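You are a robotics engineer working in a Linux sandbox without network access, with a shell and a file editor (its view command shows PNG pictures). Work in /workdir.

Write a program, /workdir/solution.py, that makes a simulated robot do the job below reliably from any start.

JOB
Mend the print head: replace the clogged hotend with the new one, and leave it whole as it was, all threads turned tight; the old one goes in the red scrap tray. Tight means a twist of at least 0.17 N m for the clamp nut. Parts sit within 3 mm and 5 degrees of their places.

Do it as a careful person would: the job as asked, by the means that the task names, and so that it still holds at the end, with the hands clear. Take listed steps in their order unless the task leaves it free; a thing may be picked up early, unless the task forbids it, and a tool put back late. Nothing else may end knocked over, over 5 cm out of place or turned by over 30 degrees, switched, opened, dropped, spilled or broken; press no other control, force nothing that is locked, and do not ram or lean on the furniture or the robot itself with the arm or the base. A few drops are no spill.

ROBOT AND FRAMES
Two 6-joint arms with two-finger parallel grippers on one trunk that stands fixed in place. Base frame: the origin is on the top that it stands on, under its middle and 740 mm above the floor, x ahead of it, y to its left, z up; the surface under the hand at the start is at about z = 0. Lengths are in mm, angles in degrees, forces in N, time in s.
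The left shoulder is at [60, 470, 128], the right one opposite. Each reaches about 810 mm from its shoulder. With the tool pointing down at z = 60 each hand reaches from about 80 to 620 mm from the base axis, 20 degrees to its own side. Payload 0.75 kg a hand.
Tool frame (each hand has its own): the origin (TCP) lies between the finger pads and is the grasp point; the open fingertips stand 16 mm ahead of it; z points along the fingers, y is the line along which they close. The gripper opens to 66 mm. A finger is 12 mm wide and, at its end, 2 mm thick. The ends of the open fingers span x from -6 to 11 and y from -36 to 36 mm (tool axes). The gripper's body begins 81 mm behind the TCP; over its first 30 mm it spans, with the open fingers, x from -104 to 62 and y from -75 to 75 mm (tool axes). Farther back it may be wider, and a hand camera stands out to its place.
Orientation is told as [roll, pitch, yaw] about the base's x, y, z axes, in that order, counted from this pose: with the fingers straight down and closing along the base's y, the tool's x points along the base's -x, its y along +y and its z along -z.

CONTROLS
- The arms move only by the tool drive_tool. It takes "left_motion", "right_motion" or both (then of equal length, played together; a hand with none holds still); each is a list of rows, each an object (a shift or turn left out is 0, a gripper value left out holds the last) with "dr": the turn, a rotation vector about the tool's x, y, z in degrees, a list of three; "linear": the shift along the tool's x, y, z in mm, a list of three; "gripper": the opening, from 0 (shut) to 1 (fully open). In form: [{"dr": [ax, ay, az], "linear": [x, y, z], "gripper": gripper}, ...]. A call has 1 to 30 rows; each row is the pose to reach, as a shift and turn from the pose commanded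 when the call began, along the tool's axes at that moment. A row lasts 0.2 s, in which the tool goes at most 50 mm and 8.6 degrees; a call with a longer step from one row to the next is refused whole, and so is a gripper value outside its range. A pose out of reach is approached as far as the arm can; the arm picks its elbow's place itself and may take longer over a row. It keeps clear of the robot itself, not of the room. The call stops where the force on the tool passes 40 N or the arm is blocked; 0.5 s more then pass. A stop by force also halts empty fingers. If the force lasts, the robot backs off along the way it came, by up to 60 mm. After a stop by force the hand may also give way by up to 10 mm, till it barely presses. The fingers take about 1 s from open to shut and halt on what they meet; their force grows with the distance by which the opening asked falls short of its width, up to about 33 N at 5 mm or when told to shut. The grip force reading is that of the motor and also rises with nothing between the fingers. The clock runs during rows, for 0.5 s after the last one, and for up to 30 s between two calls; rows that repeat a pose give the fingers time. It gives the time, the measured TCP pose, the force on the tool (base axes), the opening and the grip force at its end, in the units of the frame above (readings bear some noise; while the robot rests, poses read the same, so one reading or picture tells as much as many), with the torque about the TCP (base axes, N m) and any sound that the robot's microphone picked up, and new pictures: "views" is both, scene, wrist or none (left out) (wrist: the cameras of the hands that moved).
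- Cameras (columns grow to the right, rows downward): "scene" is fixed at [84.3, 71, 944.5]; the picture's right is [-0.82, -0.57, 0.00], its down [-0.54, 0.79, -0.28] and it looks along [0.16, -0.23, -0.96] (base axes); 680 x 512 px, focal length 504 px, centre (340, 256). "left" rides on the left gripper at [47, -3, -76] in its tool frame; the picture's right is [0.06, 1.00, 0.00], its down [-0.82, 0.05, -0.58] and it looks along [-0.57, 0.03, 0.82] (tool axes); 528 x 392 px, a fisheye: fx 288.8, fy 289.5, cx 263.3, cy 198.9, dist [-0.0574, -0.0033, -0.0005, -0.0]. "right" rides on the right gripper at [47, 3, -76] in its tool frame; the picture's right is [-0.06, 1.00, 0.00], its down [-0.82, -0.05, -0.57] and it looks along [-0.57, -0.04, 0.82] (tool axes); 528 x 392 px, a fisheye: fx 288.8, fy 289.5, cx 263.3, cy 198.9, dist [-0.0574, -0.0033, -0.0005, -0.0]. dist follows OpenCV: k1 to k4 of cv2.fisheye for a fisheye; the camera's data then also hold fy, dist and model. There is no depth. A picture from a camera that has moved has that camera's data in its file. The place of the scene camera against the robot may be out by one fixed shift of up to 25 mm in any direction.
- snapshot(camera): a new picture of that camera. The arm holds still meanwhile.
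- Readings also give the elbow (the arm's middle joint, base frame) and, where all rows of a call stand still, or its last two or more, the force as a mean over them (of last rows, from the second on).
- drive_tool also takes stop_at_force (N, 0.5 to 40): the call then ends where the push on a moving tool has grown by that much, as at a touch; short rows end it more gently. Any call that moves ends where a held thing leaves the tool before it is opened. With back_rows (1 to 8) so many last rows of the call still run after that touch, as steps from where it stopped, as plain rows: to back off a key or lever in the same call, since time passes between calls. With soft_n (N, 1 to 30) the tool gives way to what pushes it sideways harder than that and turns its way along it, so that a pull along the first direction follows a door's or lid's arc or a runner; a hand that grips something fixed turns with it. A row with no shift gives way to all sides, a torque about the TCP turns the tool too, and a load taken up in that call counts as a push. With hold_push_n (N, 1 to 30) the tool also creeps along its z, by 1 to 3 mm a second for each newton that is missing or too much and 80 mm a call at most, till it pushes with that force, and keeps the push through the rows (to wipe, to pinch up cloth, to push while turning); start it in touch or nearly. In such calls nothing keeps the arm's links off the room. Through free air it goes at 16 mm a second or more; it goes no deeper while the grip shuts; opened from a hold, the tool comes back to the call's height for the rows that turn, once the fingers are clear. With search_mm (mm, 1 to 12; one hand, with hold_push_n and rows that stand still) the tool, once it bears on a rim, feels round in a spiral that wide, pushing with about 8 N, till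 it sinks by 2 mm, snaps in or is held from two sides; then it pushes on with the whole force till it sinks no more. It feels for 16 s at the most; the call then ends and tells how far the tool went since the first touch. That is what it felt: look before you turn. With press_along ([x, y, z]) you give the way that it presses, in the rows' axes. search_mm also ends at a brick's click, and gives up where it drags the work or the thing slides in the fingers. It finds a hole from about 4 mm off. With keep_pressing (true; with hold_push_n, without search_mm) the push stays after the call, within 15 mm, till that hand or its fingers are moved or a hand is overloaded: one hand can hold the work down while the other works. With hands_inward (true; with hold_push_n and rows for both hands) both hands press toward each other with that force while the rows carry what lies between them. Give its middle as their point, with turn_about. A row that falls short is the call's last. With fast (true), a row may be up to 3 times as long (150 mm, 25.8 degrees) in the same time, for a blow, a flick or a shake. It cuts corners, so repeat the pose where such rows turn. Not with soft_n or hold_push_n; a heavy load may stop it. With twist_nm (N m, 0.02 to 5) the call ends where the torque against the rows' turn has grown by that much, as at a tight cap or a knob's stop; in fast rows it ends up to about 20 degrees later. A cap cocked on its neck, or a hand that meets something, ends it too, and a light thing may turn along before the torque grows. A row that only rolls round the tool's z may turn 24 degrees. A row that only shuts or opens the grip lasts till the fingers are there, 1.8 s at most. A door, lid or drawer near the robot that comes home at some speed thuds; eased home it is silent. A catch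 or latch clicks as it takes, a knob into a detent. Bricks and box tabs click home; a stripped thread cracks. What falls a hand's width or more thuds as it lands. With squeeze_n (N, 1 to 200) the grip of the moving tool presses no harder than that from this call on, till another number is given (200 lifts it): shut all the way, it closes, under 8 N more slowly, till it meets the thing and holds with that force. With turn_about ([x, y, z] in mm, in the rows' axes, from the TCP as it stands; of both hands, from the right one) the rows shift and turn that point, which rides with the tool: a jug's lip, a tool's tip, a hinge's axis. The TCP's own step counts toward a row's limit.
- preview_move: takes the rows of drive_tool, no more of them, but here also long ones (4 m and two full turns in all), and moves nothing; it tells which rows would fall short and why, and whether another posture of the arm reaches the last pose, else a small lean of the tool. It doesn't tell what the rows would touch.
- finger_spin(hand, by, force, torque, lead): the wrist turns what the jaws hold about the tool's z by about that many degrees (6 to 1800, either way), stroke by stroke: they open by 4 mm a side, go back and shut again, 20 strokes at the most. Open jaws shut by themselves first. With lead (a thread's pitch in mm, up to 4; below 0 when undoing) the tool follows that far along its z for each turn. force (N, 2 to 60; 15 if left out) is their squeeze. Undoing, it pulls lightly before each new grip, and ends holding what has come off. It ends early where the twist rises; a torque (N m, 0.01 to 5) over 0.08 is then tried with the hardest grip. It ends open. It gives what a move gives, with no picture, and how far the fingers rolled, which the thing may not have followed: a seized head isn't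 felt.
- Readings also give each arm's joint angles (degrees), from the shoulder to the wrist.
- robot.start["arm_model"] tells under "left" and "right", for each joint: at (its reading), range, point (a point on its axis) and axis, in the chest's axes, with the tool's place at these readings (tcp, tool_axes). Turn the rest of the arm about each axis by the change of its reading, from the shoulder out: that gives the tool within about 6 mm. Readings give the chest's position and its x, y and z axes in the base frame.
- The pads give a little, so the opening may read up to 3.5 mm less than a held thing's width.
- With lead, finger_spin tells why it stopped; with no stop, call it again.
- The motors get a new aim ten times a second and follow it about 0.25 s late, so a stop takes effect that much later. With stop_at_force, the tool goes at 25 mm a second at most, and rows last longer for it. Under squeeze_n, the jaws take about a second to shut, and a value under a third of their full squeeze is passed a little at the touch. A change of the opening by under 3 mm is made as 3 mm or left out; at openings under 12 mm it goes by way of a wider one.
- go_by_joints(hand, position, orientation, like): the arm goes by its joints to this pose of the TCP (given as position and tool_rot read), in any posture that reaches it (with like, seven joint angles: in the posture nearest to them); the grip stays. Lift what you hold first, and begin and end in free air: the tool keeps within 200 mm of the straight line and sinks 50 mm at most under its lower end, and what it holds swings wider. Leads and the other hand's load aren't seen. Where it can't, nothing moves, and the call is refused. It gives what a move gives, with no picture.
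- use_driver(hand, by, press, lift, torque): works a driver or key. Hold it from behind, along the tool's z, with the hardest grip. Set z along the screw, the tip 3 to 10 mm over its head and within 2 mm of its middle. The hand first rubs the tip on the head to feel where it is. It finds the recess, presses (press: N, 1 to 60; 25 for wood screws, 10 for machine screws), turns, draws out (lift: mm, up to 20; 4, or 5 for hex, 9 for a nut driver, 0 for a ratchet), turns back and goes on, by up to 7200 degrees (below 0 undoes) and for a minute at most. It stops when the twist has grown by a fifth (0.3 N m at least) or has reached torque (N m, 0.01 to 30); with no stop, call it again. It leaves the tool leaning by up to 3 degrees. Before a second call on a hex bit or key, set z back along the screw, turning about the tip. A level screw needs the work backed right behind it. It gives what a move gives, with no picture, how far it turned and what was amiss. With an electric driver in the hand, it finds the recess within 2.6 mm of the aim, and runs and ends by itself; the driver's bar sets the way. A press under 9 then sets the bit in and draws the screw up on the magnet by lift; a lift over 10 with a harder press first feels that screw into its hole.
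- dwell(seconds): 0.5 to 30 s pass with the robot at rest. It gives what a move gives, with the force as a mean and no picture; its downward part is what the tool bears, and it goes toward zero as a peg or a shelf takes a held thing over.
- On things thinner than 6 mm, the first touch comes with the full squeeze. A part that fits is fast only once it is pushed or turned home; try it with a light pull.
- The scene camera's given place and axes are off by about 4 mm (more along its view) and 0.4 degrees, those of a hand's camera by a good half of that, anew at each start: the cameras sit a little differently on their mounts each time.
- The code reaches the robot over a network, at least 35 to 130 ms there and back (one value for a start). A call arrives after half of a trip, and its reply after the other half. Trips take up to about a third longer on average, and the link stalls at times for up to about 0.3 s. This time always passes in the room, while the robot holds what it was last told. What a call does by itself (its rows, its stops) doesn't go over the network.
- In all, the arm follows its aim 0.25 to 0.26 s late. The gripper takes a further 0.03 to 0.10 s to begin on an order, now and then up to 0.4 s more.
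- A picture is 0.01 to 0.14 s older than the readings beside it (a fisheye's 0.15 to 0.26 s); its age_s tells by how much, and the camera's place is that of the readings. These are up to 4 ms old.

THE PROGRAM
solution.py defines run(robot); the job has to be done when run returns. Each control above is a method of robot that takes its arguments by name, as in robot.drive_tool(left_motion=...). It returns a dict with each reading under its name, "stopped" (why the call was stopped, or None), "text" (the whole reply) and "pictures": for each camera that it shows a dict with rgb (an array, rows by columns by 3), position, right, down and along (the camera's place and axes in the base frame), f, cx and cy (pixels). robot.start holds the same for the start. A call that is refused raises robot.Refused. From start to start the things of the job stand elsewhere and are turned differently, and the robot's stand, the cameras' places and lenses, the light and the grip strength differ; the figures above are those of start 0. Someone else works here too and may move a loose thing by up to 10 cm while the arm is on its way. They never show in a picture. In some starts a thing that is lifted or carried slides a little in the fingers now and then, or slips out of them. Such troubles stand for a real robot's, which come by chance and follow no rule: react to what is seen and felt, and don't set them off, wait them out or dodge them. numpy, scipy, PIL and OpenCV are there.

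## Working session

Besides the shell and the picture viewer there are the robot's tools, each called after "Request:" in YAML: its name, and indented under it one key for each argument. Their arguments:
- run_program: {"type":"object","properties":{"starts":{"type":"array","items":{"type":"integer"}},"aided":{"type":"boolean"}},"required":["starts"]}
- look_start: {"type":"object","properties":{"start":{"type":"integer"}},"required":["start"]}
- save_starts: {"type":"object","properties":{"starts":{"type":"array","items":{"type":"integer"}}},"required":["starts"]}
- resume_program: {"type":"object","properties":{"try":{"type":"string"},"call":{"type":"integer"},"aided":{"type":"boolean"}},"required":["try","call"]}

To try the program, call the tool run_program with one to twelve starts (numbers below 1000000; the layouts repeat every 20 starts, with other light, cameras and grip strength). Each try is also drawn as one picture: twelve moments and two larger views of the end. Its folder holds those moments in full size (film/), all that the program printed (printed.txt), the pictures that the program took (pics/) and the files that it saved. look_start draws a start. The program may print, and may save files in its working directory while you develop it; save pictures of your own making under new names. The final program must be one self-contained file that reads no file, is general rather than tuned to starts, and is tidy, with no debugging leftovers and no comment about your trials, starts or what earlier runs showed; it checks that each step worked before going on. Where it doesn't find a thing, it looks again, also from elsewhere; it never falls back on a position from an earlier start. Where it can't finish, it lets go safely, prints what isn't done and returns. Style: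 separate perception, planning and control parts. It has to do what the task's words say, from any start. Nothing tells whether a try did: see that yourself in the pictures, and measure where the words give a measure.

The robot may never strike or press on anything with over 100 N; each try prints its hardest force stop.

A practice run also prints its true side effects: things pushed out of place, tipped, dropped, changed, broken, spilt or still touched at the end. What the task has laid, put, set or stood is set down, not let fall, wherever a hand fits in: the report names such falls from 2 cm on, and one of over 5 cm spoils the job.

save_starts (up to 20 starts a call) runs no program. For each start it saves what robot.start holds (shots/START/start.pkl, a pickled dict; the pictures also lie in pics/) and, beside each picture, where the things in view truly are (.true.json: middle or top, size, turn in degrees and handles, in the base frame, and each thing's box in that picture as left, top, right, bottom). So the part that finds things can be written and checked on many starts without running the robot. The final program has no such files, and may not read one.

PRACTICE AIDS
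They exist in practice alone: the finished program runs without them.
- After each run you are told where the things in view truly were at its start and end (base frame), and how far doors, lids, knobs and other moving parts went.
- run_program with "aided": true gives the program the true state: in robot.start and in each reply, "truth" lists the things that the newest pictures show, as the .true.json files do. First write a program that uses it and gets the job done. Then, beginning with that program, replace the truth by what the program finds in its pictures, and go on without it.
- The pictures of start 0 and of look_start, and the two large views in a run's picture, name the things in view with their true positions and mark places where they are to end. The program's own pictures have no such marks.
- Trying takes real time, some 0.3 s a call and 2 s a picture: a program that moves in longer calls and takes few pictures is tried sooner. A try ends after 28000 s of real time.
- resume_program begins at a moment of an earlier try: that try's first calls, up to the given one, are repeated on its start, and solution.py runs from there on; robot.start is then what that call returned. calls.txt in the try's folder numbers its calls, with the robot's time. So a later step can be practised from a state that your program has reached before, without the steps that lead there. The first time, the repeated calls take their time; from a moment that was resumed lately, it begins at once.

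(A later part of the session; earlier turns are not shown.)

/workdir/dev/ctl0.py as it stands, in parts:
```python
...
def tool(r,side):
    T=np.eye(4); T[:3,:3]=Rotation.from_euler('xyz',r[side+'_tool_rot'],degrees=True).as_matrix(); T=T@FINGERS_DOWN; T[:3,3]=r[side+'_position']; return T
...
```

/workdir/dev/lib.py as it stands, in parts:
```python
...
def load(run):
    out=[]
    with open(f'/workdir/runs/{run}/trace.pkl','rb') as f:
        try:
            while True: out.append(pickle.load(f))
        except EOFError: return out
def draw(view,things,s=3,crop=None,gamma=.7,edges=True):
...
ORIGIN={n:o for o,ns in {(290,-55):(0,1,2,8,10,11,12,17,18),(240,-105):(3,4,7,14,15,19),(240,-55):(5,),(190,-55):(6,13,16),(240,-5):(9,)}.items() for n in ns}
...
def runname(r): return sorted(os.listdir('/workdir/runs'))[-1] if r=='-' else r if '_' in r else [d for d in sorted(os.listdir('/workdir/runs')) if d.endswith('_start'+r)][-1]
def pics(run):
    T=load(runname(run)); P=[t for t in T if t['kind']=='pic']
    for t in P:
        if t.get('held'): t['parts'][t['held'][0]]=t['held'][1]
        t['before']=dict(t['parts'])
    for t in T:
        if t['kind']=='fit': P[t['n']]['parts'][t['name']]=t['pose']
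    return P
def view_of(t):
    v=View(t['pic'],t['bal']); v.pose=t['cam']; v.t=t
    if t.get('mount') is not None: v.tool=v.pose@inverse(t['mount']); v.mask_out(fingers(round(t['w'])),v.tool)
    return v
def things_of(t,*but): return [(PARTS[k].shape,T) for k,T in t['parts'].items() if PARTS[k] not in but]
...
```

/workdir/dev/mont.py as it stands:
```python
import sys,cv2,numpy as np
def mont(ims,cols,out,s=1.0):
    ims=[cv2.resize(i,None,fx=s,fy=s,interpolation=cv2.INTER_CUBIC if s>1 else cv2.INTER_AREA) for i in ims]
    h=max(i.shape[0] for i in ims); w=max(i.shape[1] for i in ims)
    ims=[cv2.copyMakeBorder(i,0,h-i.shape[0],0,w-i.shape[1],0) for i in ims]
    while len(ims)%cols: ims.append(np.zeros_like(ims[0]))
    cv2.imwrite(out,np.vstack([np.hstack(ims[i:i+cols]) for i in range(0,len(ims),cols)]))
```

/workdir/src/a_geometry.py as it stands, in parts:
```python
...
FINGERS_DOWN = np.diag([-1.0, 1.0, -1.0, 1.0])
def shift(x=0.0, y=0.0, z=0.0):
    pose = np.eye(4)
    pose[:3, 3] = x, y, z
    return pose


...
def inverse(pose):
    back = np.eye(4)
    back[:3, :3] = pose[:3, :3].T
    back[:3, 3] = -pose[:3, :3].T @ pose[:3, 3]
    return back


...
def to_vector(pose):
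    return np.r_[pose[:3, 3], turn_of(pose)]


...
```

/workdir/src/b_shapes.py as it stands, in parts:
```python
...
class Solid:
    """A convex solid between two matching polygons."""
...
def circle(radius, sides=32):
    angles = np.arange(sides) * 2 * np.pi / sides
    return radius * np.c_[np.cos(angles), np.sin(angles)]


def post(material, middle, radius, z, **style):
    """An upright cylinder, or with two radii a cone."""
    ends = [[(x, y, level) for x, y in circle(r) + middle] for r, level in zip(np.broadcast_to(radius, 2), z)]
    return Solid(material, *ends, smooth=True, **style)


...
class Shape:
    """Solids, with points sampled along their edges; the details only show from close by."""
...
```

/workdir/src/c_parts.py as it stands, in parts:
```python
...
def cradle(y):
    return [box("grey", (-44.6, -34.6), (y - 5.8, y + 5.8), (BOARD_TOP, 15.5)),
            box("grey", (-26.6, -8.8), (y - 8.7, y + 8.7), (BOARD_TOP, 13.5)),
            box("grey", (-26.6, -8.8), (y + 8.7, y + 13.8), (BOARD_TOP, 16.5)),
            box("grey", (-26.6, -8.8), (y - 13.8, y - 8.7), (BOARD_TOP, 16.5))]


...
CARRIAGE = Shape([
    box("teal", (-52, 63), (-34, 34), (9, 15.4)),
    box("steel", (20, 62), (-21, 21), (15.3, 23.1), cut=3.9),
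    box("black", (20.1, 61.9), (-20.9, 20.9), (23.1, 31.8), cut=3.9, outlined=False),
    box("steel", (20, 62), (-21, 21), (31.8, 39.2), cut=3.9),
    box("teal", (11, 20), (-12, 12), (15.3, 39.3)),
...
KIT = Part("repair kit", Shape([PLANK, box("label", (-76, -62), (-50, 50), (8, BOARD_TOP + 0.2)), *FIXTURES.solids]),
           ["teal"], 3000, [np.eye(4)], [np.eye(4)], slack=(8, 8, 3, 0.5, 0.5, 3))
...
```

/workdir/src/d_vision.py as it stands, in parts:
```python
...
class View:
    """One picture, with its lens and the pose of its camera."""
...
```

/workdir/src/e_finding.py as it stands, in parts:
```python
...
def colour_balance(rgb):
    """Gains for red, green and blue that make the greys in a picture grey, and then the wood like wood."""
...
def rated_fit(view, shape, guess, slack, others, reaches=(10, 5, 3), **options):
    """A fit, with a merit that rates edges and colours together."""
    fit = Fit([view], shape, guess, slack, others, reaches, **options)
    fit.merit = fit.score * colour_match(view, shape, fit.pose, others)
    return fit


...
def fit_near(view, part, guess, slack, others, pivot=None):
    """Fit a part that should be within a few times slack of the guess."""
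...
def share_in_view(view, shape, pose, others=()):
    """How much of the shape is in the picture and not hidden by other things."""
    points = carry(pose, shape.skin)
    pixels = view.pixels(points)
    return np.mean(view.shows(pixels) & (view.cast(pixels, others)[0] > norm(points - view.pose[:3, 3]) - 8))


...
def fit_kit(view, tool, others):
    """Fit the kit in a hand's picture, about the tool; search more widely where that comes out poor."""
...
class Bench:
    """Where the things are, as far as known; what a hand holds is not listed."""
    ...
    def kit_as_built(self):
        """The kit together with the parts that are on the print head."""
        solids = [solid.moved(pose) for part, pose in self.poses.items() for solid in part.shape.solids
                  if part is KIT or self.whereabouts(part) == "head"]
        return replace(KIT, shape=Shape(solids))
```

View /workdir/view/a.png

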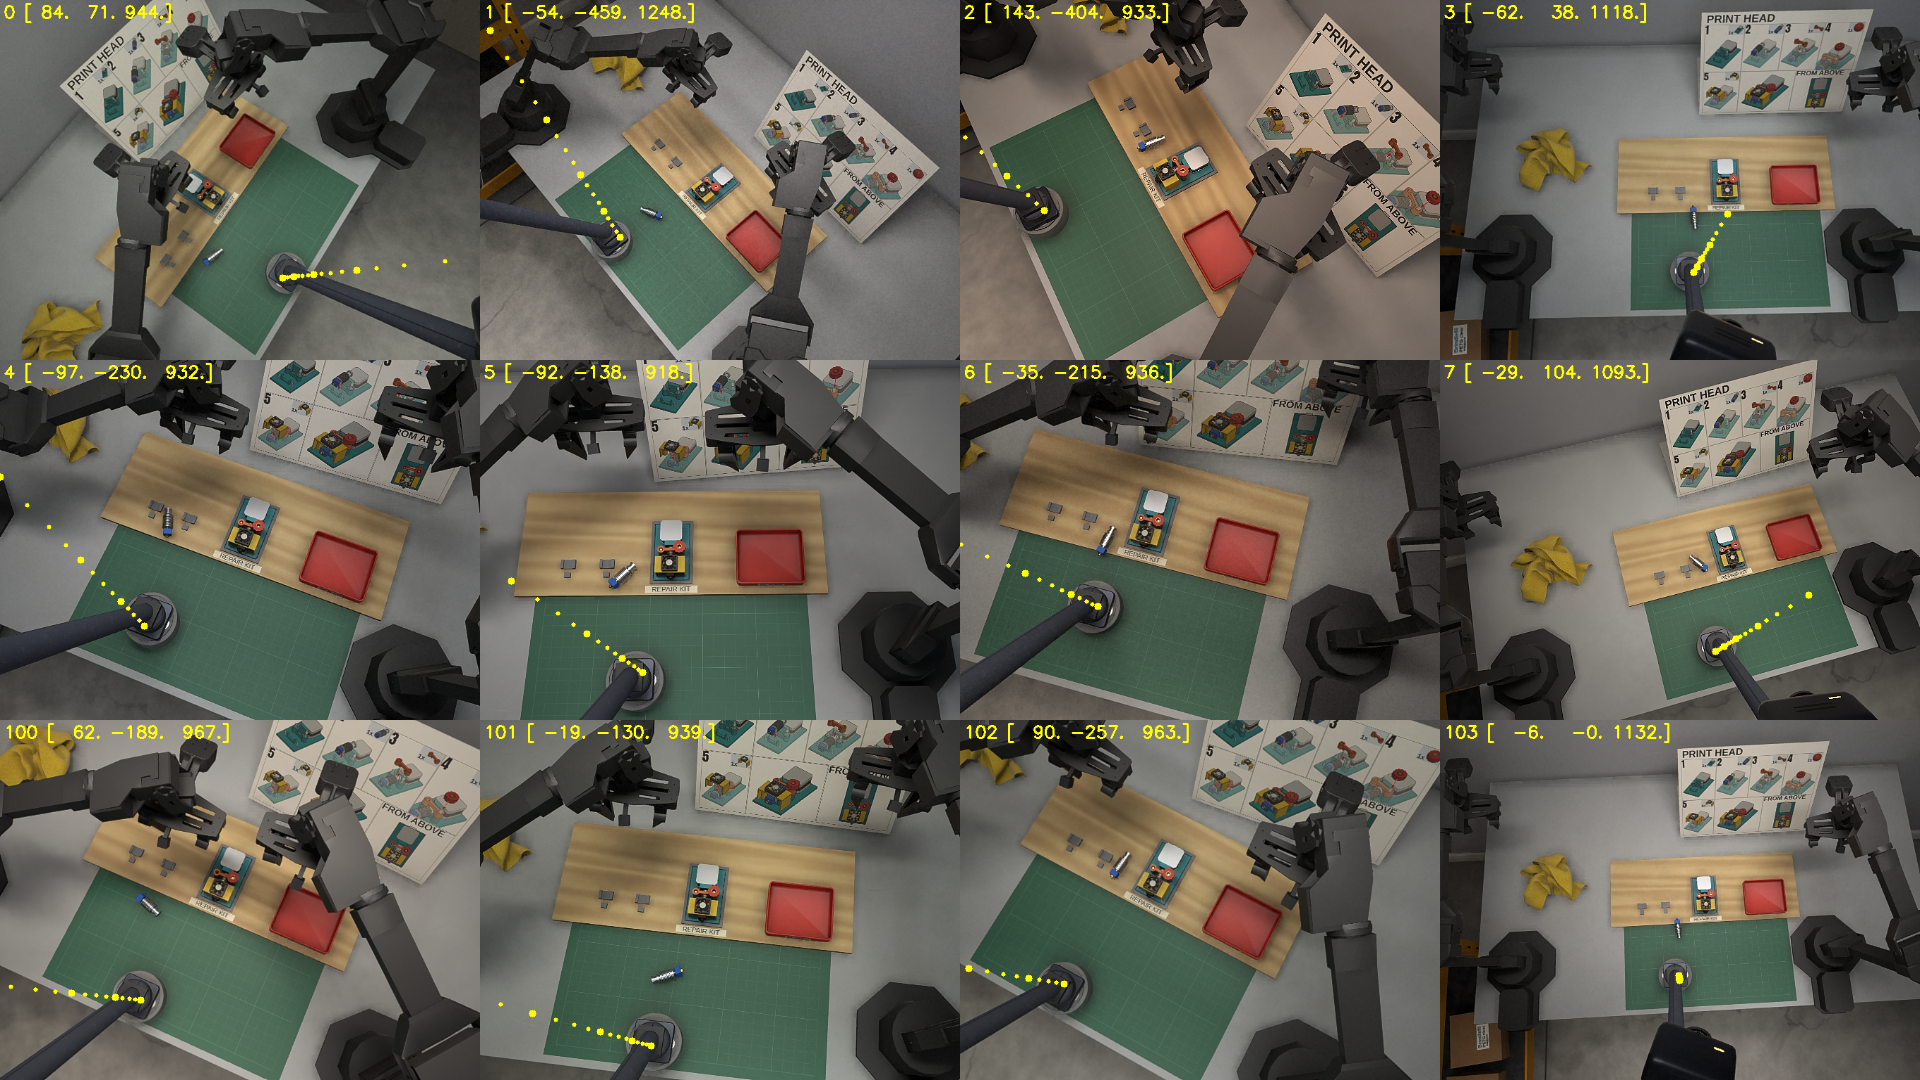

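```bash
cd /workdir && python3 - <<'E'
exec(open('dev/lib.py').read())
ims=[]
S=Shape([post("grey",(0,0),50,(0,14)),post("grey",(0,0),36,(14,110)),Solid("grey",*[[(x+dx,y,z) for x,y in circle(22)] for dx,z in ((0,110),(-185,800))],smooth=True)],spacing=2)
cams={n:pickle.load(open(f'shots/{n}/start.pkl','rb'))['pictures']['scene'] for n in list(range(20))+list(range(100,120))}
far=sorted(cams,key=lambda n:-abs(cams[n]['position'][1])/cams[n]['position'][2])[:3]
for n in far+[0,4,7]:
    p=cams[n]; v=View(p,colour_balance(p['rgb'])); f=fit_near(v,Bench().kit_as_built(),shift(*ORIGIN[n%20]),(15,15,15,.5,.5,1),[]); v.pose=shift(*ORIGIN[n%20])@inverse(f.pose)@v.pose
    ims.append(draw(v,[(S,np.eye(4))],s=3,crop=((-10,0,150),(100,75)))[::-1,::-1].copy())
P=pics('030_start40'); idx=[i for i,t in enumerate(P) if t.get('mount') is not None and t['cam'][0,3]<-190]; print(idx)
for i in idx[:3]:
    t=P[i]; ims.append(cv2.resize(draw(view_of(t),things_of(t)+[(S,shift(-290,55,0))],s=1.2),ims[0].shape[1::-1]))
mont(ims,3,'view/a.png')
E
grep -A75 "reach new hotend right \[-112" runs/030_start40/dbg.txt | sed -E 's/ +/ /g' | cut -c1-130 | head -70
```

```text
[36, 37, 47, 51, 52, 53]
reach new hotend right [-112.84 128.33 22.15 -1.19 2.08 72.1 ] to [ -1. 80. 31.3 0. 0. 180. ]
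 look right 35 t 401.90 no kit
 merits [0. 0. 0. 0. 0. 0. 0. 0. 0.]
 merits [0.13 0.13 0.29]
 merits [0.29 0.3 0.29 0.34 0.29 0.29 0.29 0.29 0.29]
 merits [0.08 0.27 0.29]
 merits [0.32 0.35 0.31 0.3 0.28 0.28 0.31 0.3 0.28]
 merits [0.11 0.28 0.28]
 merits [0.29 0.3 0.28 0.26 0.15 0.26 0.31 0.27 0.27]
 merits [0.29 0.34 0.29 0.35 0.28 0.31]
 merits [0.35]
 merits [0.35]
 merits [0.35]
 spot new hotend 0.35 91.68 [-227.9 131.86 0.44 12.32 -12.4 -95.58]
reach new hotend right [-225.76 132.44 14.3 7.51 5.59 83.76] to [ 99. -244.31 33.09 0. 37.42 176.07]
 look right 36 t 412.50 no kit
 merits [0.02 0.02 0.02 0.01 0.07 0.02 0.02 0.02 0.02]
 merits [0.24 0.33 0.3 ]
 merits [0.33 0.28 0.22 0.15 0.33 0.33 0.33 0.3 0.48]
 merits [0.48 0.23 0.47]
 merits [0.46 0.36 0.29 0.2 0.19 0.47 0.46 0.3 0.36]
 merits [0.28 0.4 0.39]
 merits [0.5 0.38 0.31 0.17 0.29 0.5 0.49 0.41 0.48]
 merits [0.33 0.48 0.48 0.47 0.4 0.5 ]
 merits [0.5]
 merits [0.5]
 merits [0.5]
 spot new hotend 0.50 316.25 [-213.84 128.7 7.55 -9.14 20.77 -92.01]
 look right 37 t 422.70 no kit
 merits [0.49]
 spot new hotend 0.49 334.82 [-216.23 128.6 8.36 -9.68 21.56 -92.64]
 settle 1 [-0.89 0.03 -0.69 0.26 0.59 -0.79]
SETBACK the right hand met something
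 merits [0.63 0.63 0.63 0.63 0.63 0.63 0.63]
 scene 38
 merits [0.42 0.42 0.42 0.42 0.42]
 spot scrap tray 0.42 20.44 [ -11.03 -192.37 8.51 0.05 -0.04 -179.95]
 merits [0.48 0.48 0.48 0.48 0.48 0.48 0.48 0.49 0.48]
 spot new hotend 0.49 36.72 [-215.06 125.64 7.33 -5.09 13.34 -93.33]
 merits [0.47 0.47 0.47 0.47 0.47 0.47 0.47]
 spot fan shroud 0.47 59.90 [ 81.32 -109.24 9.68 -0.18 -0.72 0.08]
 merits [0.31 0.31 0.31 0.31 0.31 0.31 0.31]
 merits [0.35 0.35 0.35]
 merits [0.35 0.35 0.35 0.35 0.35 0.35 0.35 0.35 0.35]
 merits [0.31 0.21 0.32]
 merits [0.32 0.32 0.32 0.32 0.32 0.32 0.32 0.32 0.32]
 merits [0.3 0.3 0.3]
 merits [0.3 0.3 0.3 0.3 0.3 0.3 0.3 0.3 0.3]
 merits [0.35 0.35 0.32 0.32 0.3 0.3 ]
 merits [0.35]
 merits [0.35]
 merits [0.31 0.35]
 spot hotend clamp 0.35 24.09 [ 70.85 -199.98 9.03 0.18 -0.12 0.12]
 merits [0.29 0.29 0.29 0.29 0.29 0.29 0.29]
 merits [0.3 0.25 0.27]
 merits [0.11 0.17 0.22]
 merits [0.07 0.14 0.07]
 merits []
 merits []
 merits [0.23 0.25 0.23]
 merits [0.11 0.12 0.16]
 merits [0.17 0.17 0.17 0.15 0.14 0.17 0.14 0.17 0.17]
 merits [0.21 0.25 0.2 ]
 merits [0.16]
 merits [0.16]
 merits [0.29 0.29 0.29]
 merits [0.29 0.29 0.29 0.29 0.29 0.29 0.29 0.29 0.29]
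 merits [0.17 0.21 0.2 ]
 merits [0.21 0.21 0.21 0.21 0.21 0.21 0.21 0.21 0.21]
 merits [0.26 0.26 0.26]
```

View /workdir/view/a.png

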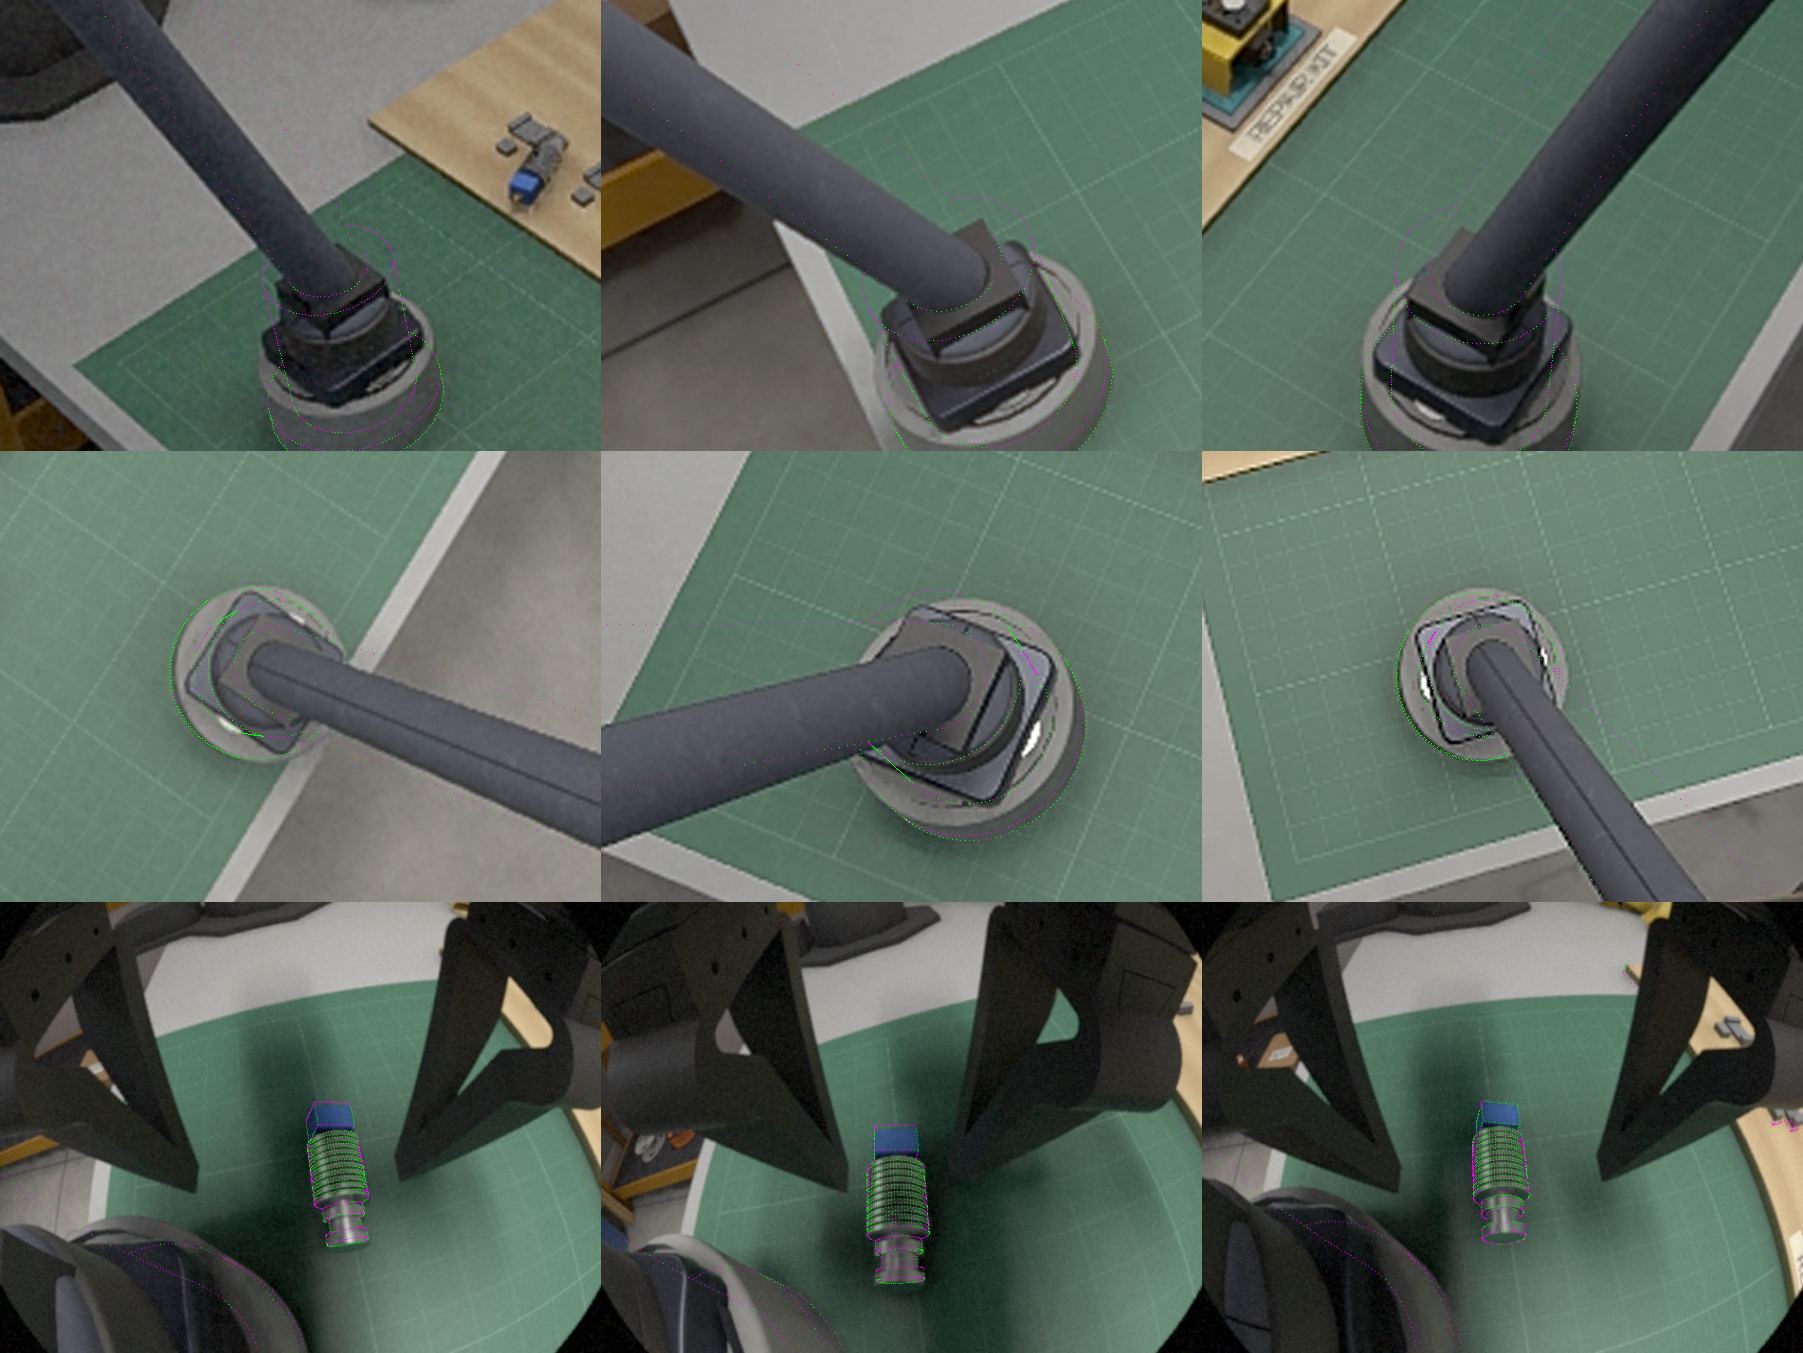

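```bash
cd /workdir && cat > dev/drives.py <<'E'
exec(open('/workdir/dev/lib.py').read())
for t in load(runname(sys.argv[1])):
    if t['kind']=='drive' and float(sys.argv[2])<=t['reply']['time']<=float(sys.argv[3]):
        r,s=t['reply'],t['side']
        print(' '.join(f"{r['time']} {s[0]} {to_vector(t['pose']@FINGERS_DOWN).round(1)} F{r[s+'_contact_force']} w{r[s+'_gripper_width']} lead{(t['cmd']-t['q']).round(2)}".split()))
E
python3 dev/drives.py 030_start40 411 429;  grep -B14 -A3 "SETBACK" runs/030_start50/dbg.txt | grep -v merits | sed -E 's/ +/ /g' | cut -c1-130
```

```text
412.5 r [-225.7 116.3 52.9 6.8 5.5 83.8] F[-0.2, 0.8, 1.2] w65.6 lead[ 0.05 0.54 -0.8 0.86 0.48 -0.06]
420.5 r [-226.4 116. 50.9 6.9 5.8 83.8] F[-0.3, -2.4, 0.0] w32.6 lead[ 0.05 0.36 -0.89 0.64 0.56 0. ]
422.7 r [-205.9 125.6 43.2 17.3 6.1 86. ] F[0.3, -0.7, 0.7] w32.6 lead[-0.07 0.32 -0.46 0.73 0.38 -0.19]
423.8 r [-206.1 124.9 42.6 17.3 6.4 86.1] F[0.0, -2.6, -0.6] w32.6 lead[ 0.18 -0.32 -0.8 0.54 0.3 -0.02]
425.1 r [-209.3 127.3 25. 17.6 6.5 84.7] F[1.4, -6.9, 12.2] w32.3 lead[ 0.48 0.93 -0.03 1.15 -0.67 -0.69]
426.1 r [-209.3 127.5 25.1 17.7 6.6 84.6] F[-1.1, -2.0, 1.5] w32.3 lead[ 0.09 -0.29 -0.73 0.53 0.37 -0.11]
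 look right 35 t 362.50 0.31 61.46 [-0.55 0.99 -2.4 -0.38 0.73 0.37]
 spot clogged hotend 0.36 252.08 [ -9.62 -191.28 21.56 -9.85 -0.94 0.49]
state 4 t 362.50
== TASK fit new hotend
reach new hotend right [-38.69 176.18 33.8 4.28 -22.37 155.81] to [-18.33 3.92 44.66 -15.99 -4.97 0.7 ]
 look right 36 t 374.30 no kit
 spot new hotend 0.51 241.16 [-29.25 177.49 17.37 2.68 11.13 155.21]
 look right 37 t 378.40 no kit
 spot new hotend 0.55 374.91 [-29.26 177.75 18.28 2.38 10.48 155.43]
 settle 0 [ 1.09 0.25 2.7 1.06 -0.33 -0.02]
SETBACK the right hand met something
 scene 38
```

```bash
cd /workdir && python3 dev/drives.py 030_start50 378 383; python3 - <<'E'
exec(open('dev/lib.py').read())
eul=lambda T: np.r_[T[:3,3],Rotation.from_matrix(T[:3,:3]).as_euler('xyz',degrees=True)].round(1)
ims=[]
for run,idx in (('030_start40',(35,36,37,38,47,51,52,53)),('030_start50',(0,36,37,38))):
    P=pics(run)
    for i in idx:
        t=P[i]; v=view_of(t); print(run,i,eul(t['parts']['new hotend']),eul(v.tool@FINGERS_DOWN) if hasattr(v,'tool') else '')
P=pics('030_start50'); j=[i for i in range(39,60) if P[i]['cam'][1,3]>140]; print(j)
for i in j: print(i,eul(P[i]['parts']['new hotend']))
mont([draw(view_of(P[i]),things_of(P[i]),s=1.8) for i in (36,37,*j[:2])],2,'view/a.png')
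E
```

```text
378.4 r [-38.8 170.8 49.4 2.3 -22.1 155.1] F[2.1, 7.7, -0.3] w32.7 lead[-0.09 -2.08 1.12 0.33 -0.85 -0.14]
379.9 r [-36.8 176.1 30.2 2.1 -23.2 154.9] F[-1.4, -4.5, 4.5] w32.7 lead[-0.01 0.14 0.95 0.58 -1.07 -0.26]
380.6 r [-35.9 178.4 30.5 2. -24.1 154.7] F[-0.3, -3.2, 10.1] w33.1 lead[ 0.06 0.16 0.73 0.37 -0.73 -0.2 ]
381.6 r [-35.6 179. 30.6 2. -24.3 154.7] F[-0.3, -2.4, 0.4] w32.7 lead[-0.1 -0.98 0.9 0.41 -0.82 -0.21]
030_start40 35 [-227.9  131.9    0.4   15.5    0.8  -96.1] [-119.7  112.5   68.6   -0.7    2.1   71.9]
030_start40 36 [-213.8  128.7    7.5  -19.2    6.7  -94.2] [-225.7  116.3   52.9    8.    -0.4   83.9]
030_start40 37 [-216.2  128.6    8.4  -20.1    6.7  -95. ] [-205.9  125.6   43.2   15.3   -6.7   85.8]
030_start40 38 [-215.1  125.6    7.3  -11.8    4.8  -94.3] 
030_start40 47 [-214.9  124.9   12.3  -14.8   -0.4  -94.4] [-215.5  108.9   55.5    1.6   -0.9   85.5]
030_start40 51 [-215.1  123.5   11.4  -14.7   -1.4  -94.3] [-216.3  107.4   57.2    2.7    2.4   85.5]
030_start40 52 [-215.3  124.6   11.8  -15.8   -0.6  -94.1] [-212.5  125.5   43.7    6.6    1.9   85.7]
030_start40 53 [-215.4  125.1   38.1  -12.3   -0.2  -94.3] [-214.   125.7   49.     7.5   -0.6   86.2]
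030_start50 0 [-31.3 177.   19.9   0.9  -1.3 156.7] 
030_start50 36 [-29.2 177.5  17.4   8.2  -0.2 155.6] [-25.4 170.4  72.8 -14.9  -5.5 158. ]
030_start50 37 [-29.3 177.7  18.3   7.7  -0.1 155.7] [-38.8 170.8  49.4 -15.2  -4.8 157.1]
030_start50 38 [-32.  173.8  17.8  -4.8  -0.1 155.2] 
[]
```

View /workdir/view/a.png

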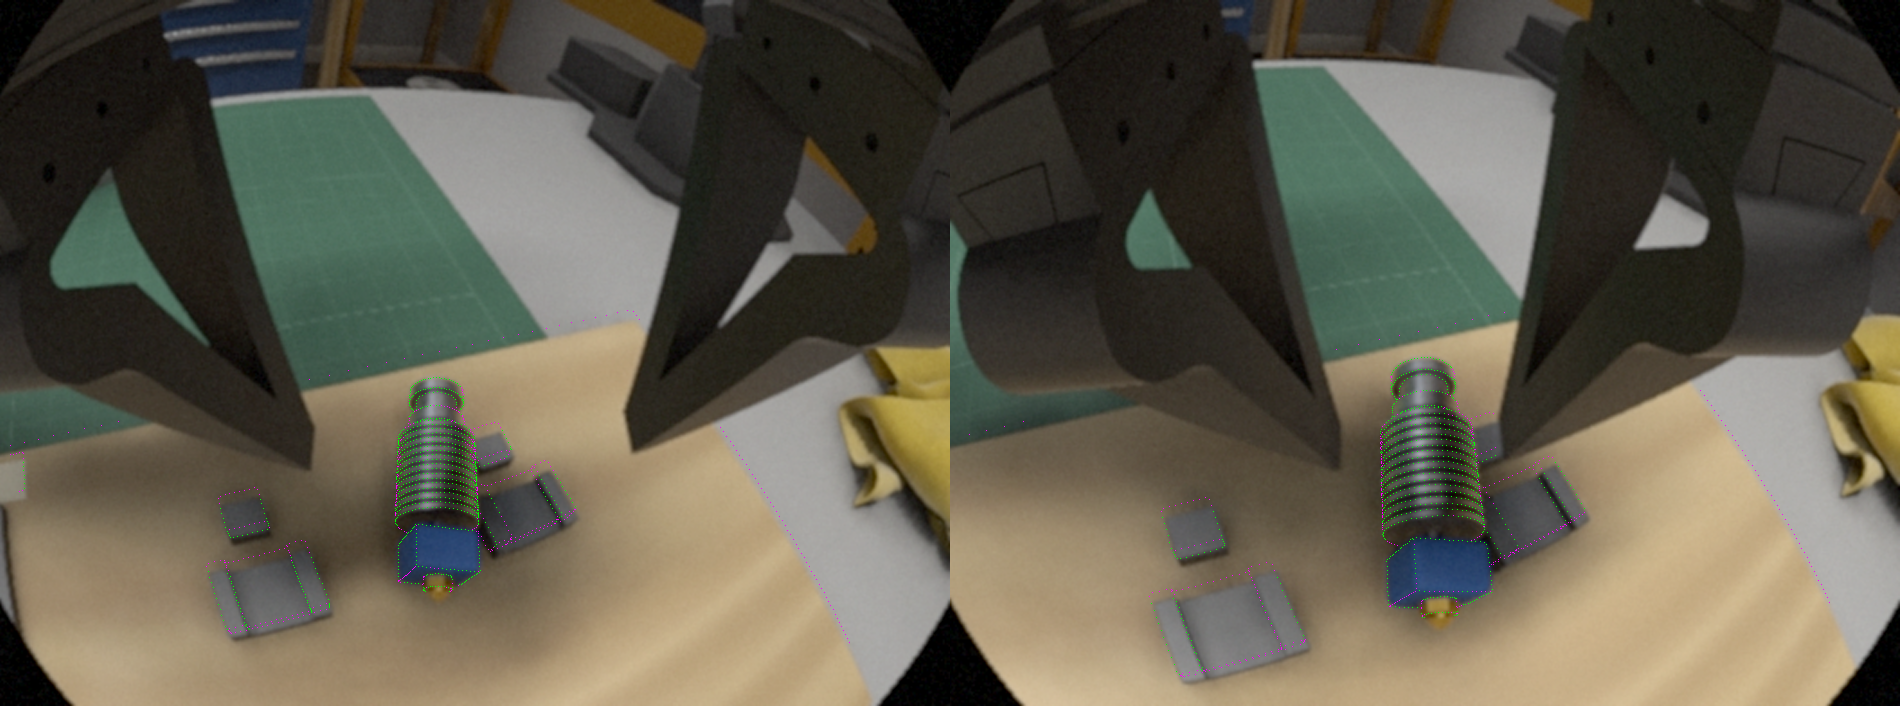

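```bash
cd /workdir && grep -v merits runs/030_start29/dbg.txt | grep -B16 -A22 "^!! 572" | sed -E 's/ +/ /g' | cut -c1-130; python3 dev/drives.py 030_start29 568 575
```

```text
reach hotend clamp right [ 80.61 -199.4 29.55 0.48 -15.83 -0.32] to [ -0.21 0. 51.37 0. -15. 0. ]
 look right 65 t 553.00 no kit
 spot hotend clamp 0.35 90.42 [ 79.39 -198.58 8.61 -0.83 -1.35 -1.28]
 look right 66 t 556.00 no kit
 spot hotend clamp 0.36 101.00 [ 79.28 -198.66 8.87 -0.65 -1.27 -1.09]
 settle 1 [-0.21 -0.44 0.32 -0.76 0.04 0.45]
 settle 2 [ 0.43 0.32 0.02 0.4 -0.11 -0.07]
 closed hotend clamp 49.00 50.09
 lift 6 [-0.76 -0.16 4.87 0.1 0.22 -0.06] [ 0.1 0.2 -2.5]
 lift 14 [-0.33 0.68 13.73 0.21 0.24 0.08] [ 0.5 -0.3 -2.6]
 lift 22 [ 0.72 1.09 22.48 0.32 -0.05 -0.08] [ 0.8 0.7 -2.1]
 look right 67 t 566.00 no kit
 load 0.43 99.99 [ 0.08 -0.26 -0.16 0.03 -0.8 -0. ]
 look right 68 t 570.00 0.45 221.43 [ 0.14 0.48 -0.33 0.2 0.11 0.2 ]
 SLID None 0.59 [ -0.74 -0.28 0.62 -3.78 2.19 -15.64]
 load 0.59 109.78 [ -0.74 -0.28 0.62 -3.78 2.19 -15.64]
!! 572.40 None stopped in row 2 (right hand): the held thing left the tool; the commanded pose is now the measured one
SETBACK the right arm was stopped: stopped in row 2 (right hand): the held thing left the tool; the commanded pose is now the meas
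 scene 69
 NOT SPOTTED scrap tray
 spot fan shroud 0.56 70.07 [ 82.31 -108.23 9.64 -0.19 -1.13 0.1 ]
 NOT SPOTTED clamp nut
 look right 70 t 584.60 0.58 343.92 [-5.9 6.65 0.41 0.11 0.16 -0.38]
 look right 71 t 590.00 0.54 400.77 [-0.15 0.16 0.58 -0.07 0.05 -0. ]
 look right 72 t 592.20 0.47 370.37 [ 0.24 -0.53 -0.36 -0.28 -0.36 -0.02]
 spot hotend clamp 0.48 96.23 [ 18.98 -15.2 38.84 0.22 -1.15 -111.47]
state 7 t 592.20
== TASK fit hotend clamp
reach hotend clamp right [ 18.65 -15.14 59.21 7.93 -13.36 68.25] to [ -0.21 0. 51.37 0. -15. 0. ]
 look right 73 t 601.50 0.48 311.67 [-0.79 0.43 1.12 0.22 0.2 0.13]
 spot hotend clamp 0.49 106.15 [ 18.76 -16.09 39.72 0.7 -0.38 -111.77]
 look right 74 t 609.90 0.51 332.53 [ 0.77 -0.21 -1.02 0.15 0.02 -0. ]
 spot hotend clamp 0.45 109.51 [ 18.89 -15.07 39.36 1.03 -0.29 -112.02]
 settle 1 [ 0.43 -0.6 -1.55 -0.25 -0.36 -0.32]
 settle 0 [ 0.04 0.22 -0.21 -0.1 0.02 -0.26]
 closed hotend clamp 49.00 50.00
 lift 6 [-1.42 -0.5 2.7 -0.32 0.32 -0.53] [ 0.5 1.6 -3.6]
 lift 14 [-1.98 -0.59 10.97 -0.38 0.45 -0.49] [ 0.6 2.1 -3.1]
 lift 22 [-0.13 -1.18 18.94 -0.44 0.28 -0.43] [ 0.4 -0.1 -2.7]
570.0 r [ 1.3 0.7 81.2 -0.5 -14.5 0.2] F[0.0, 0.6, 1.6] w46.3 lead[ 0.02 0.5 0.4 0.03 -0.25 0.1 ]
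572.4 r [ -0.1 -1.5 79.2 -2.2 -16.2 -12.5] F[-0.5, -1.8, -0.8] w40.8 lead[ 0.09 0.27 -0.25 0.32 -0.26 0.04]
```

```bash
cd /workdir && python3 - <<'E'
exec(open('dev/lib.py').read())
CR=Shape([*cradle(125),*cradle(200)])
for run in sorted(os.listdir('runs')):
    if not run.startswith('030') or run.endswith('43'): continue
    for i,t in enumerate(pics(run)):
        if t.get('mount') is None: continue
        v=view_of(t)
        if share_in_view(v,CARRIAGE,np.eye(4))>0.2: continue
        oth=things_of(t,KIT); sh=share_in_view(v,CR,np.eye(4),oth)
        if sh<0.1: continue
        f=rated_fit(v,KIT.shape,np.eye(4),(3,3,3,1.5,1.5,1.5),oth,(14,8,3),pivot=v.tool); g=fit_kit(v,v.tool,oth)
        n=t['parts']['new hotend']
        print(' '.join(f'{run[9:]} {i} {t["side"][0]} sh {sh:.2f} m {f.merit:.2f} sup {f.support:.0f} {f.state.round(1)} sd {np.sqrt(np.diag(f.spread))[:3].max():.2f} new {n[:3,3].round(1)} -> {(inverse(f.pose)@n)[:3,3].round(1)} | {g and (round(g.merit,2),(inverse(g.pose)@n)[:3,3].round(1))}'.replace('np.float64','').replace('array','').split()))
E
```

```text
29 51 l sh 0.90 m 0.61 sup 162 [-1.8 -1.6 0.1 0.1 0.3 0. ] sd 0.32 new [-48. 216. 19.1] -> [-50.3 215.7 19. ] | ((0.62), ([-50.2, 215.7, 18.9]))
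29 52 l sh 0.51 m 0.57 sup 102 [-1.7 -2.2 1.6 0.3 -0.3 0.2] sd 0.40 new [-47.6 215.9 19.3] -> [-50.9 215.8 20.4] | ((0.57), ([-50.9, 215.8, 20.5]))
29 53 l sh 0.46 m 0.60 sup 90 [-1.2 -2.4 1.4 0.2 -0.2 0. ] sd 0.42 new [-48.3 215.9 45.2] -> [-51.3 216.3 46.1] | ((0.6), ([-51.3, 216.3, 46.1]))
32 37 l sh 0.70 m 0.54 sup 112 [ 0.1 -1.3 3.8 0.6 -0.9 0.3] sd 0.70 new [-91.4 156.6 10.5] -> [-93.7 155.9 14. ] | ((0.59), ([-92.1, 157.1, 11.1]))
32 38 l sh 0.50 m 0.56 sup 100 [ 0.6 -1.2 3.1 1. -0.9 0.4] sd 0.87 new [-91.4 156.7 10.6] -> [-93.3 156.8 13.6] | ((0.57), ([-92.1, 157. , 11. ]))
32 39 l sh 0.50 m 0.54 sup 83 [ 0.2 -0.8 0.9 0.2 -0.1 0.9] sd 0.94 new [-90.7 156.8 35.3] -> [-91.5 156.9 36.2] | ((0.55), ([-91.4, 156.9, 35.7]))
40 35 r sh 0.50 m 0.53 sup 185 [-1.1 -1.8 -1.4 -0.1 -0.3 0.1] sd 0.73 new [-227.9 131.9 0.4] -> [-230. 130.6 -1. ] | ((0.53), ([-230. , 130.6, -0.7]))
40 47 r sh 0.11 m 0.46 sup 9 [-0.2 -2.3 -2.4 1.8 0.7 -0.6] sd 2.91 new [-214.9 124.9 12.3] -> [-218.4 125.5 10.3] | ((0.56), ([-218.7, 124.9, 9.9]))
50 36 r sh 0.92 m 0.57 sup 153 [ 1.8 -0.8 1.1 -0.2 0.9 0.1] sd 0.36 new [-29.2 177.5 17.4] -> [-32. 177.6 18.6] | ((0.57), ([-32. , 177.6, 18.6]))
50 37 r sh 0.85 m 0.58 sup 137 [ 1.7 -1.3 0.5 -0.4 1. 0. ] sd 0.26 new [-29.3 177.7 18.3] -> [-31.8 177.6 18.6] | ((0.58), ([-31.8, 177.6, 18.6]))
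50 41 r sh 0.96 m 0.58 sup 158 [-0.8 -1.7 -0.8 -0.4 0.3 0.1] sd 0.34 new [-33.9 175.2 19.6] -> [-33.8 174.1 18.3] | ((0.58), ([-33.8, 174. , 18.4]))
50 42 r sh 0.92 m 0.58 sup 164 [-0.7 -1.3 -1.1 -0.5 0.4 -0.1] sd 0.27 new [-33.6 174.8 20. ] -> [-33.5 174. 18.5] | ((0.58), ([-33.5, 174. , 18.6]))
50 43 r sh 0.73 m 0.61 sup 151 [-0.5 -1.7 -1.4 -0.6 0.1 -0. ] sd 0.32 new [-34.7 173.6 47.5] -> [-34.9 172.6 45.6] | ((0.61), ([-34.9, 172.6, 45.8]))
59 35 r sh 0.19 m 0.37 sup 25 [-0.3 -2.1 0.7 0.8 0.8 1. ] sd 2.18 new [-151.9 134.3 7. ] -> [-154.6 134.7 8.5] | ((0.36), ([-154.4, 135. , 7.5]))
59 36 r sh 0.12 m 0.43 sup 20 [ 1.2 -3.1 0.8 0.2 -0. 0.2] sd 1.99 new [-152.3 134.1 7.5] -> [-155.2 135. 9.4] | ((0.58), ([-157.2, 135.7, 7.6]))
74 35 r sh 0.49 m 0.59 sup 163 [-0.9 0.1 0.7 0.3 0. 0.1] sd 0.29 new [-22.3 199.7 23.1] -> [-23.2 199.7 23.8] | ((0.59), ([-23.2, 199.8, 23.8]))
74 36 r sh 0.60 m 0.55 sup 131 [-0.7 0.5 0.5 0.4 0.1 0.2] sd 0.28 new [-22.6 199.9 23.5] -> [-23.3 199.6 24. ] | ((0.54), ([-23.3, 199.6, 24. ]))
74 37 r sh 0.55 m 0.59 sup 115 [-0.7 0.2 0.7 0.4 0.1 0.2] sd 0.37 new [-23.1 200.6 47.3] -> [-23.8 200.4 48. ] | ((0.59), ([-23.6, 200.4, 47.9]))
95 36 r sh 0.80 m 0.57 sup 138 [ 2.8 -1.5 1.4 0.6 0.7 0.8] sd 0.34 new [ 4.7 193.6 19.2] -> [ 1.6 194.8 21.6] | ((0.57), ([ 1.6, 194.8, 21.6]))
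95 37 r sh 0.66 m 0.55 sup 120 [ 2.9 -1.4 1. 0.6 0.9 0.8] sd 0.33 new [ 4.3 193.6 19.4] -> [ 1.4 194.7 21.7] | ((0.56), ([ 1.3, 194.7, 21.7]))
95 38 r sh 0.58 m 0.55 sup 119 [ 2.4 -1.1 0.7 0.4 0.8 0.7] sd 0.34 new [ 3.3 194. 47.4] -> [ 1.1 195. 49.1] | ((0.56), ([ 1.1, 195. , 49.1]))
```

```bash
cd /workdir && cat > dev/t_hold.py <<'E'
exec(open('/workdir/dev/lib.py').read())
for run in sorted(os.listdir('runs')):
    if run[:3] not in sys.argv[2:]: continue
    s=run+':'; last=None
    for i,t in enumerate(pics(run)):
        if t.get('held') and t['held'][0]==sys.argv[1]:
            tool=t['cam']@inverse(t['mount']); G=inverse(tool)@t['parts'][sys.argv[1]]
            s+=(' | #%d'%i if last!=i-1 else '')+' %.0f,%.0f(%.1f)'%(*np.degrees(np.arcsin(G[[0,2],1])),t['w']); last=i
    print(s)
E
python3 dev/t_hold.py "hotend clamp" 029 030; grep -v merits runs/030_start29/dbg.txt | grep -E -B1 "SLID|TASK" | grep -E "look|SLID|TASK"| sed -E 's/ +/ /g' | cut -c1-100
```

```text
029_start29: | #32 -0,-0(49.0) -0,0(49.0)
029_start32: | #27 0,0(49.0) 9,-2(47.9)
029_start34: | #27 0,-0(48.9) 0,-0(48.9) | #44 0,0(48.9) 0,0(48.9) 0,0(48.9) 0,0(48.9)
029_start37: | #27 0,-0(48.7) -0,-1(48.7) | #57 -0,0(49.0) -0,-0(49.0) -0,0(49.0) 0,0(49.0)
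029_start6: | #27 -0,-0(48.8) -0,-0(48.8) | #44 -0,-0(49.0) 0,-0(49.0) 0,-0(49.0) 0,-0(49.0) 0,-1(49.0) 0,-1(49.0) 0,-1(49.0) 0,-1(49.0)
029_start8: | #28 0,-0(48.8) 0,0(48.8) | #89 0,0(48.8) -0,0(48.8) | #94 -0,0(48.8) -0,0(48.8) -0,0(48.8) -0,0(48.8) -0,0(48.8) -0,0(48.8) -0,0(48.8) -0,0(48.8)
030_start29: | #32 -0,0(49.0) -11,3(48.0) | #67 -0,-0(49.0) 15,-4(46.3) | #75 -0,-0(49.0) -0,-0(49.0) -0,-0(49.0) 0,-0(49.0) 0,-1(49.0) 0,-1(49.0) 0,-1(49.0) 0,-1(49.0) 0,-1(49.0) 0,-1(49.0) 0,-1(49.0) 0,-1(49.0) 0,-1(49.0) 0,-1(49.0) 0,-1(49.0) 1,-1(49.0) 0,-1(49.0) 0,-1(49.0) 1,-1(49.0) 1,-1(49.0)
030_start32: | #27 -0,-0(48.8) -1,-0(48.8) | #64 0,-0(48.8) -0,-0(48.8) -0,-0(48.8) 0,-0(48.8) 0,-0(48.8) 0,-0(48.8) 0,-0(48.8) 0,-0(48.8) 0,-0(48.8) 0,-0(48.8) 0,-0(48.8) 0,-0(48.8)
030_start40: | #27 -0,-0(49.0) -0,-1(49.0) | #65 -0,0(49.0) -0,-0(49.0) -0,-0(49.0) -0,-0(49.0) -0,-0(49.0) -0,-0(49.0) -0,-0(49.0) -0,-0(49.0) -0,-0(49.0) -0,-0(49.0) -0,-0(49.0) 0,-0(49.0)
030_start43:
030_start50: | #28 -0,-0(48.6) -0,-0(48.6) | #62 0,-0(49.0) 0,-0(49.0) 0,-0(49.0) 0,-0(49.0)
030_start59: | #27 -0,-0(48.9) -0,-0(48.9) | #44 -0,-0(48.9) -0,-0(48.9) -0,-0(48.9) -0,-0(48.9)
030_start74: | #27 -0,0(48.9) -0,0(48.9) | #48 -0,-0(48.9) -0,-0(48.9) -0,-0(48.9) -0,-0(48.9) -0,-0(48.9) -0,-0(48.9) -0,-0(48.9) -0,0(48.9)
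030_start95: | #28 -1,0(49.0) -1,0(49.0) | #65 0,-0(49.0) 0,-0(49.0) 0,-0(49.0) 0,-0(49.0) 0,-0(49.0) 0,-0(49.0) 0,-0(49.0) 1,-0(49.0) 0,-1(49.0) 0,-1(49.0) 0,-1(49.0) 1,-1(49.0)
== TASK take off fan shroud
== TASK take off clamp nut
== TASK take off hotend clamp
 look right 33 t 325.30 no kit
 SLID None 0.28 [ 0.07 -0.06 0.23 2.94 0.63 10.62]
== TASK scrap clogged hotend
== TASK scrap clogged hotend
== TASK fit new hotend
== TASK fit hotend clamp
 look right 68 t 570.00 0.45 221.43 [ 0.14 0.48 -0.33 0.2 0.11 0.2 ]
 SLID None 0.59 [ -0.74 -0.28 0.62 -3.78 2.19 -15.64]
== TASK fit hotend clamp
== TASK fit clamp nut
 look right 99 t 757.50 0.67 275.41 [-0.13 -0.95 -0.37 -0.47 -0.19 -0.07]
 SLID 0.33 0.37 [-0.36 0.76 0.57 0.19 -1.13 16.29]
== TASK fit fan shroud
```

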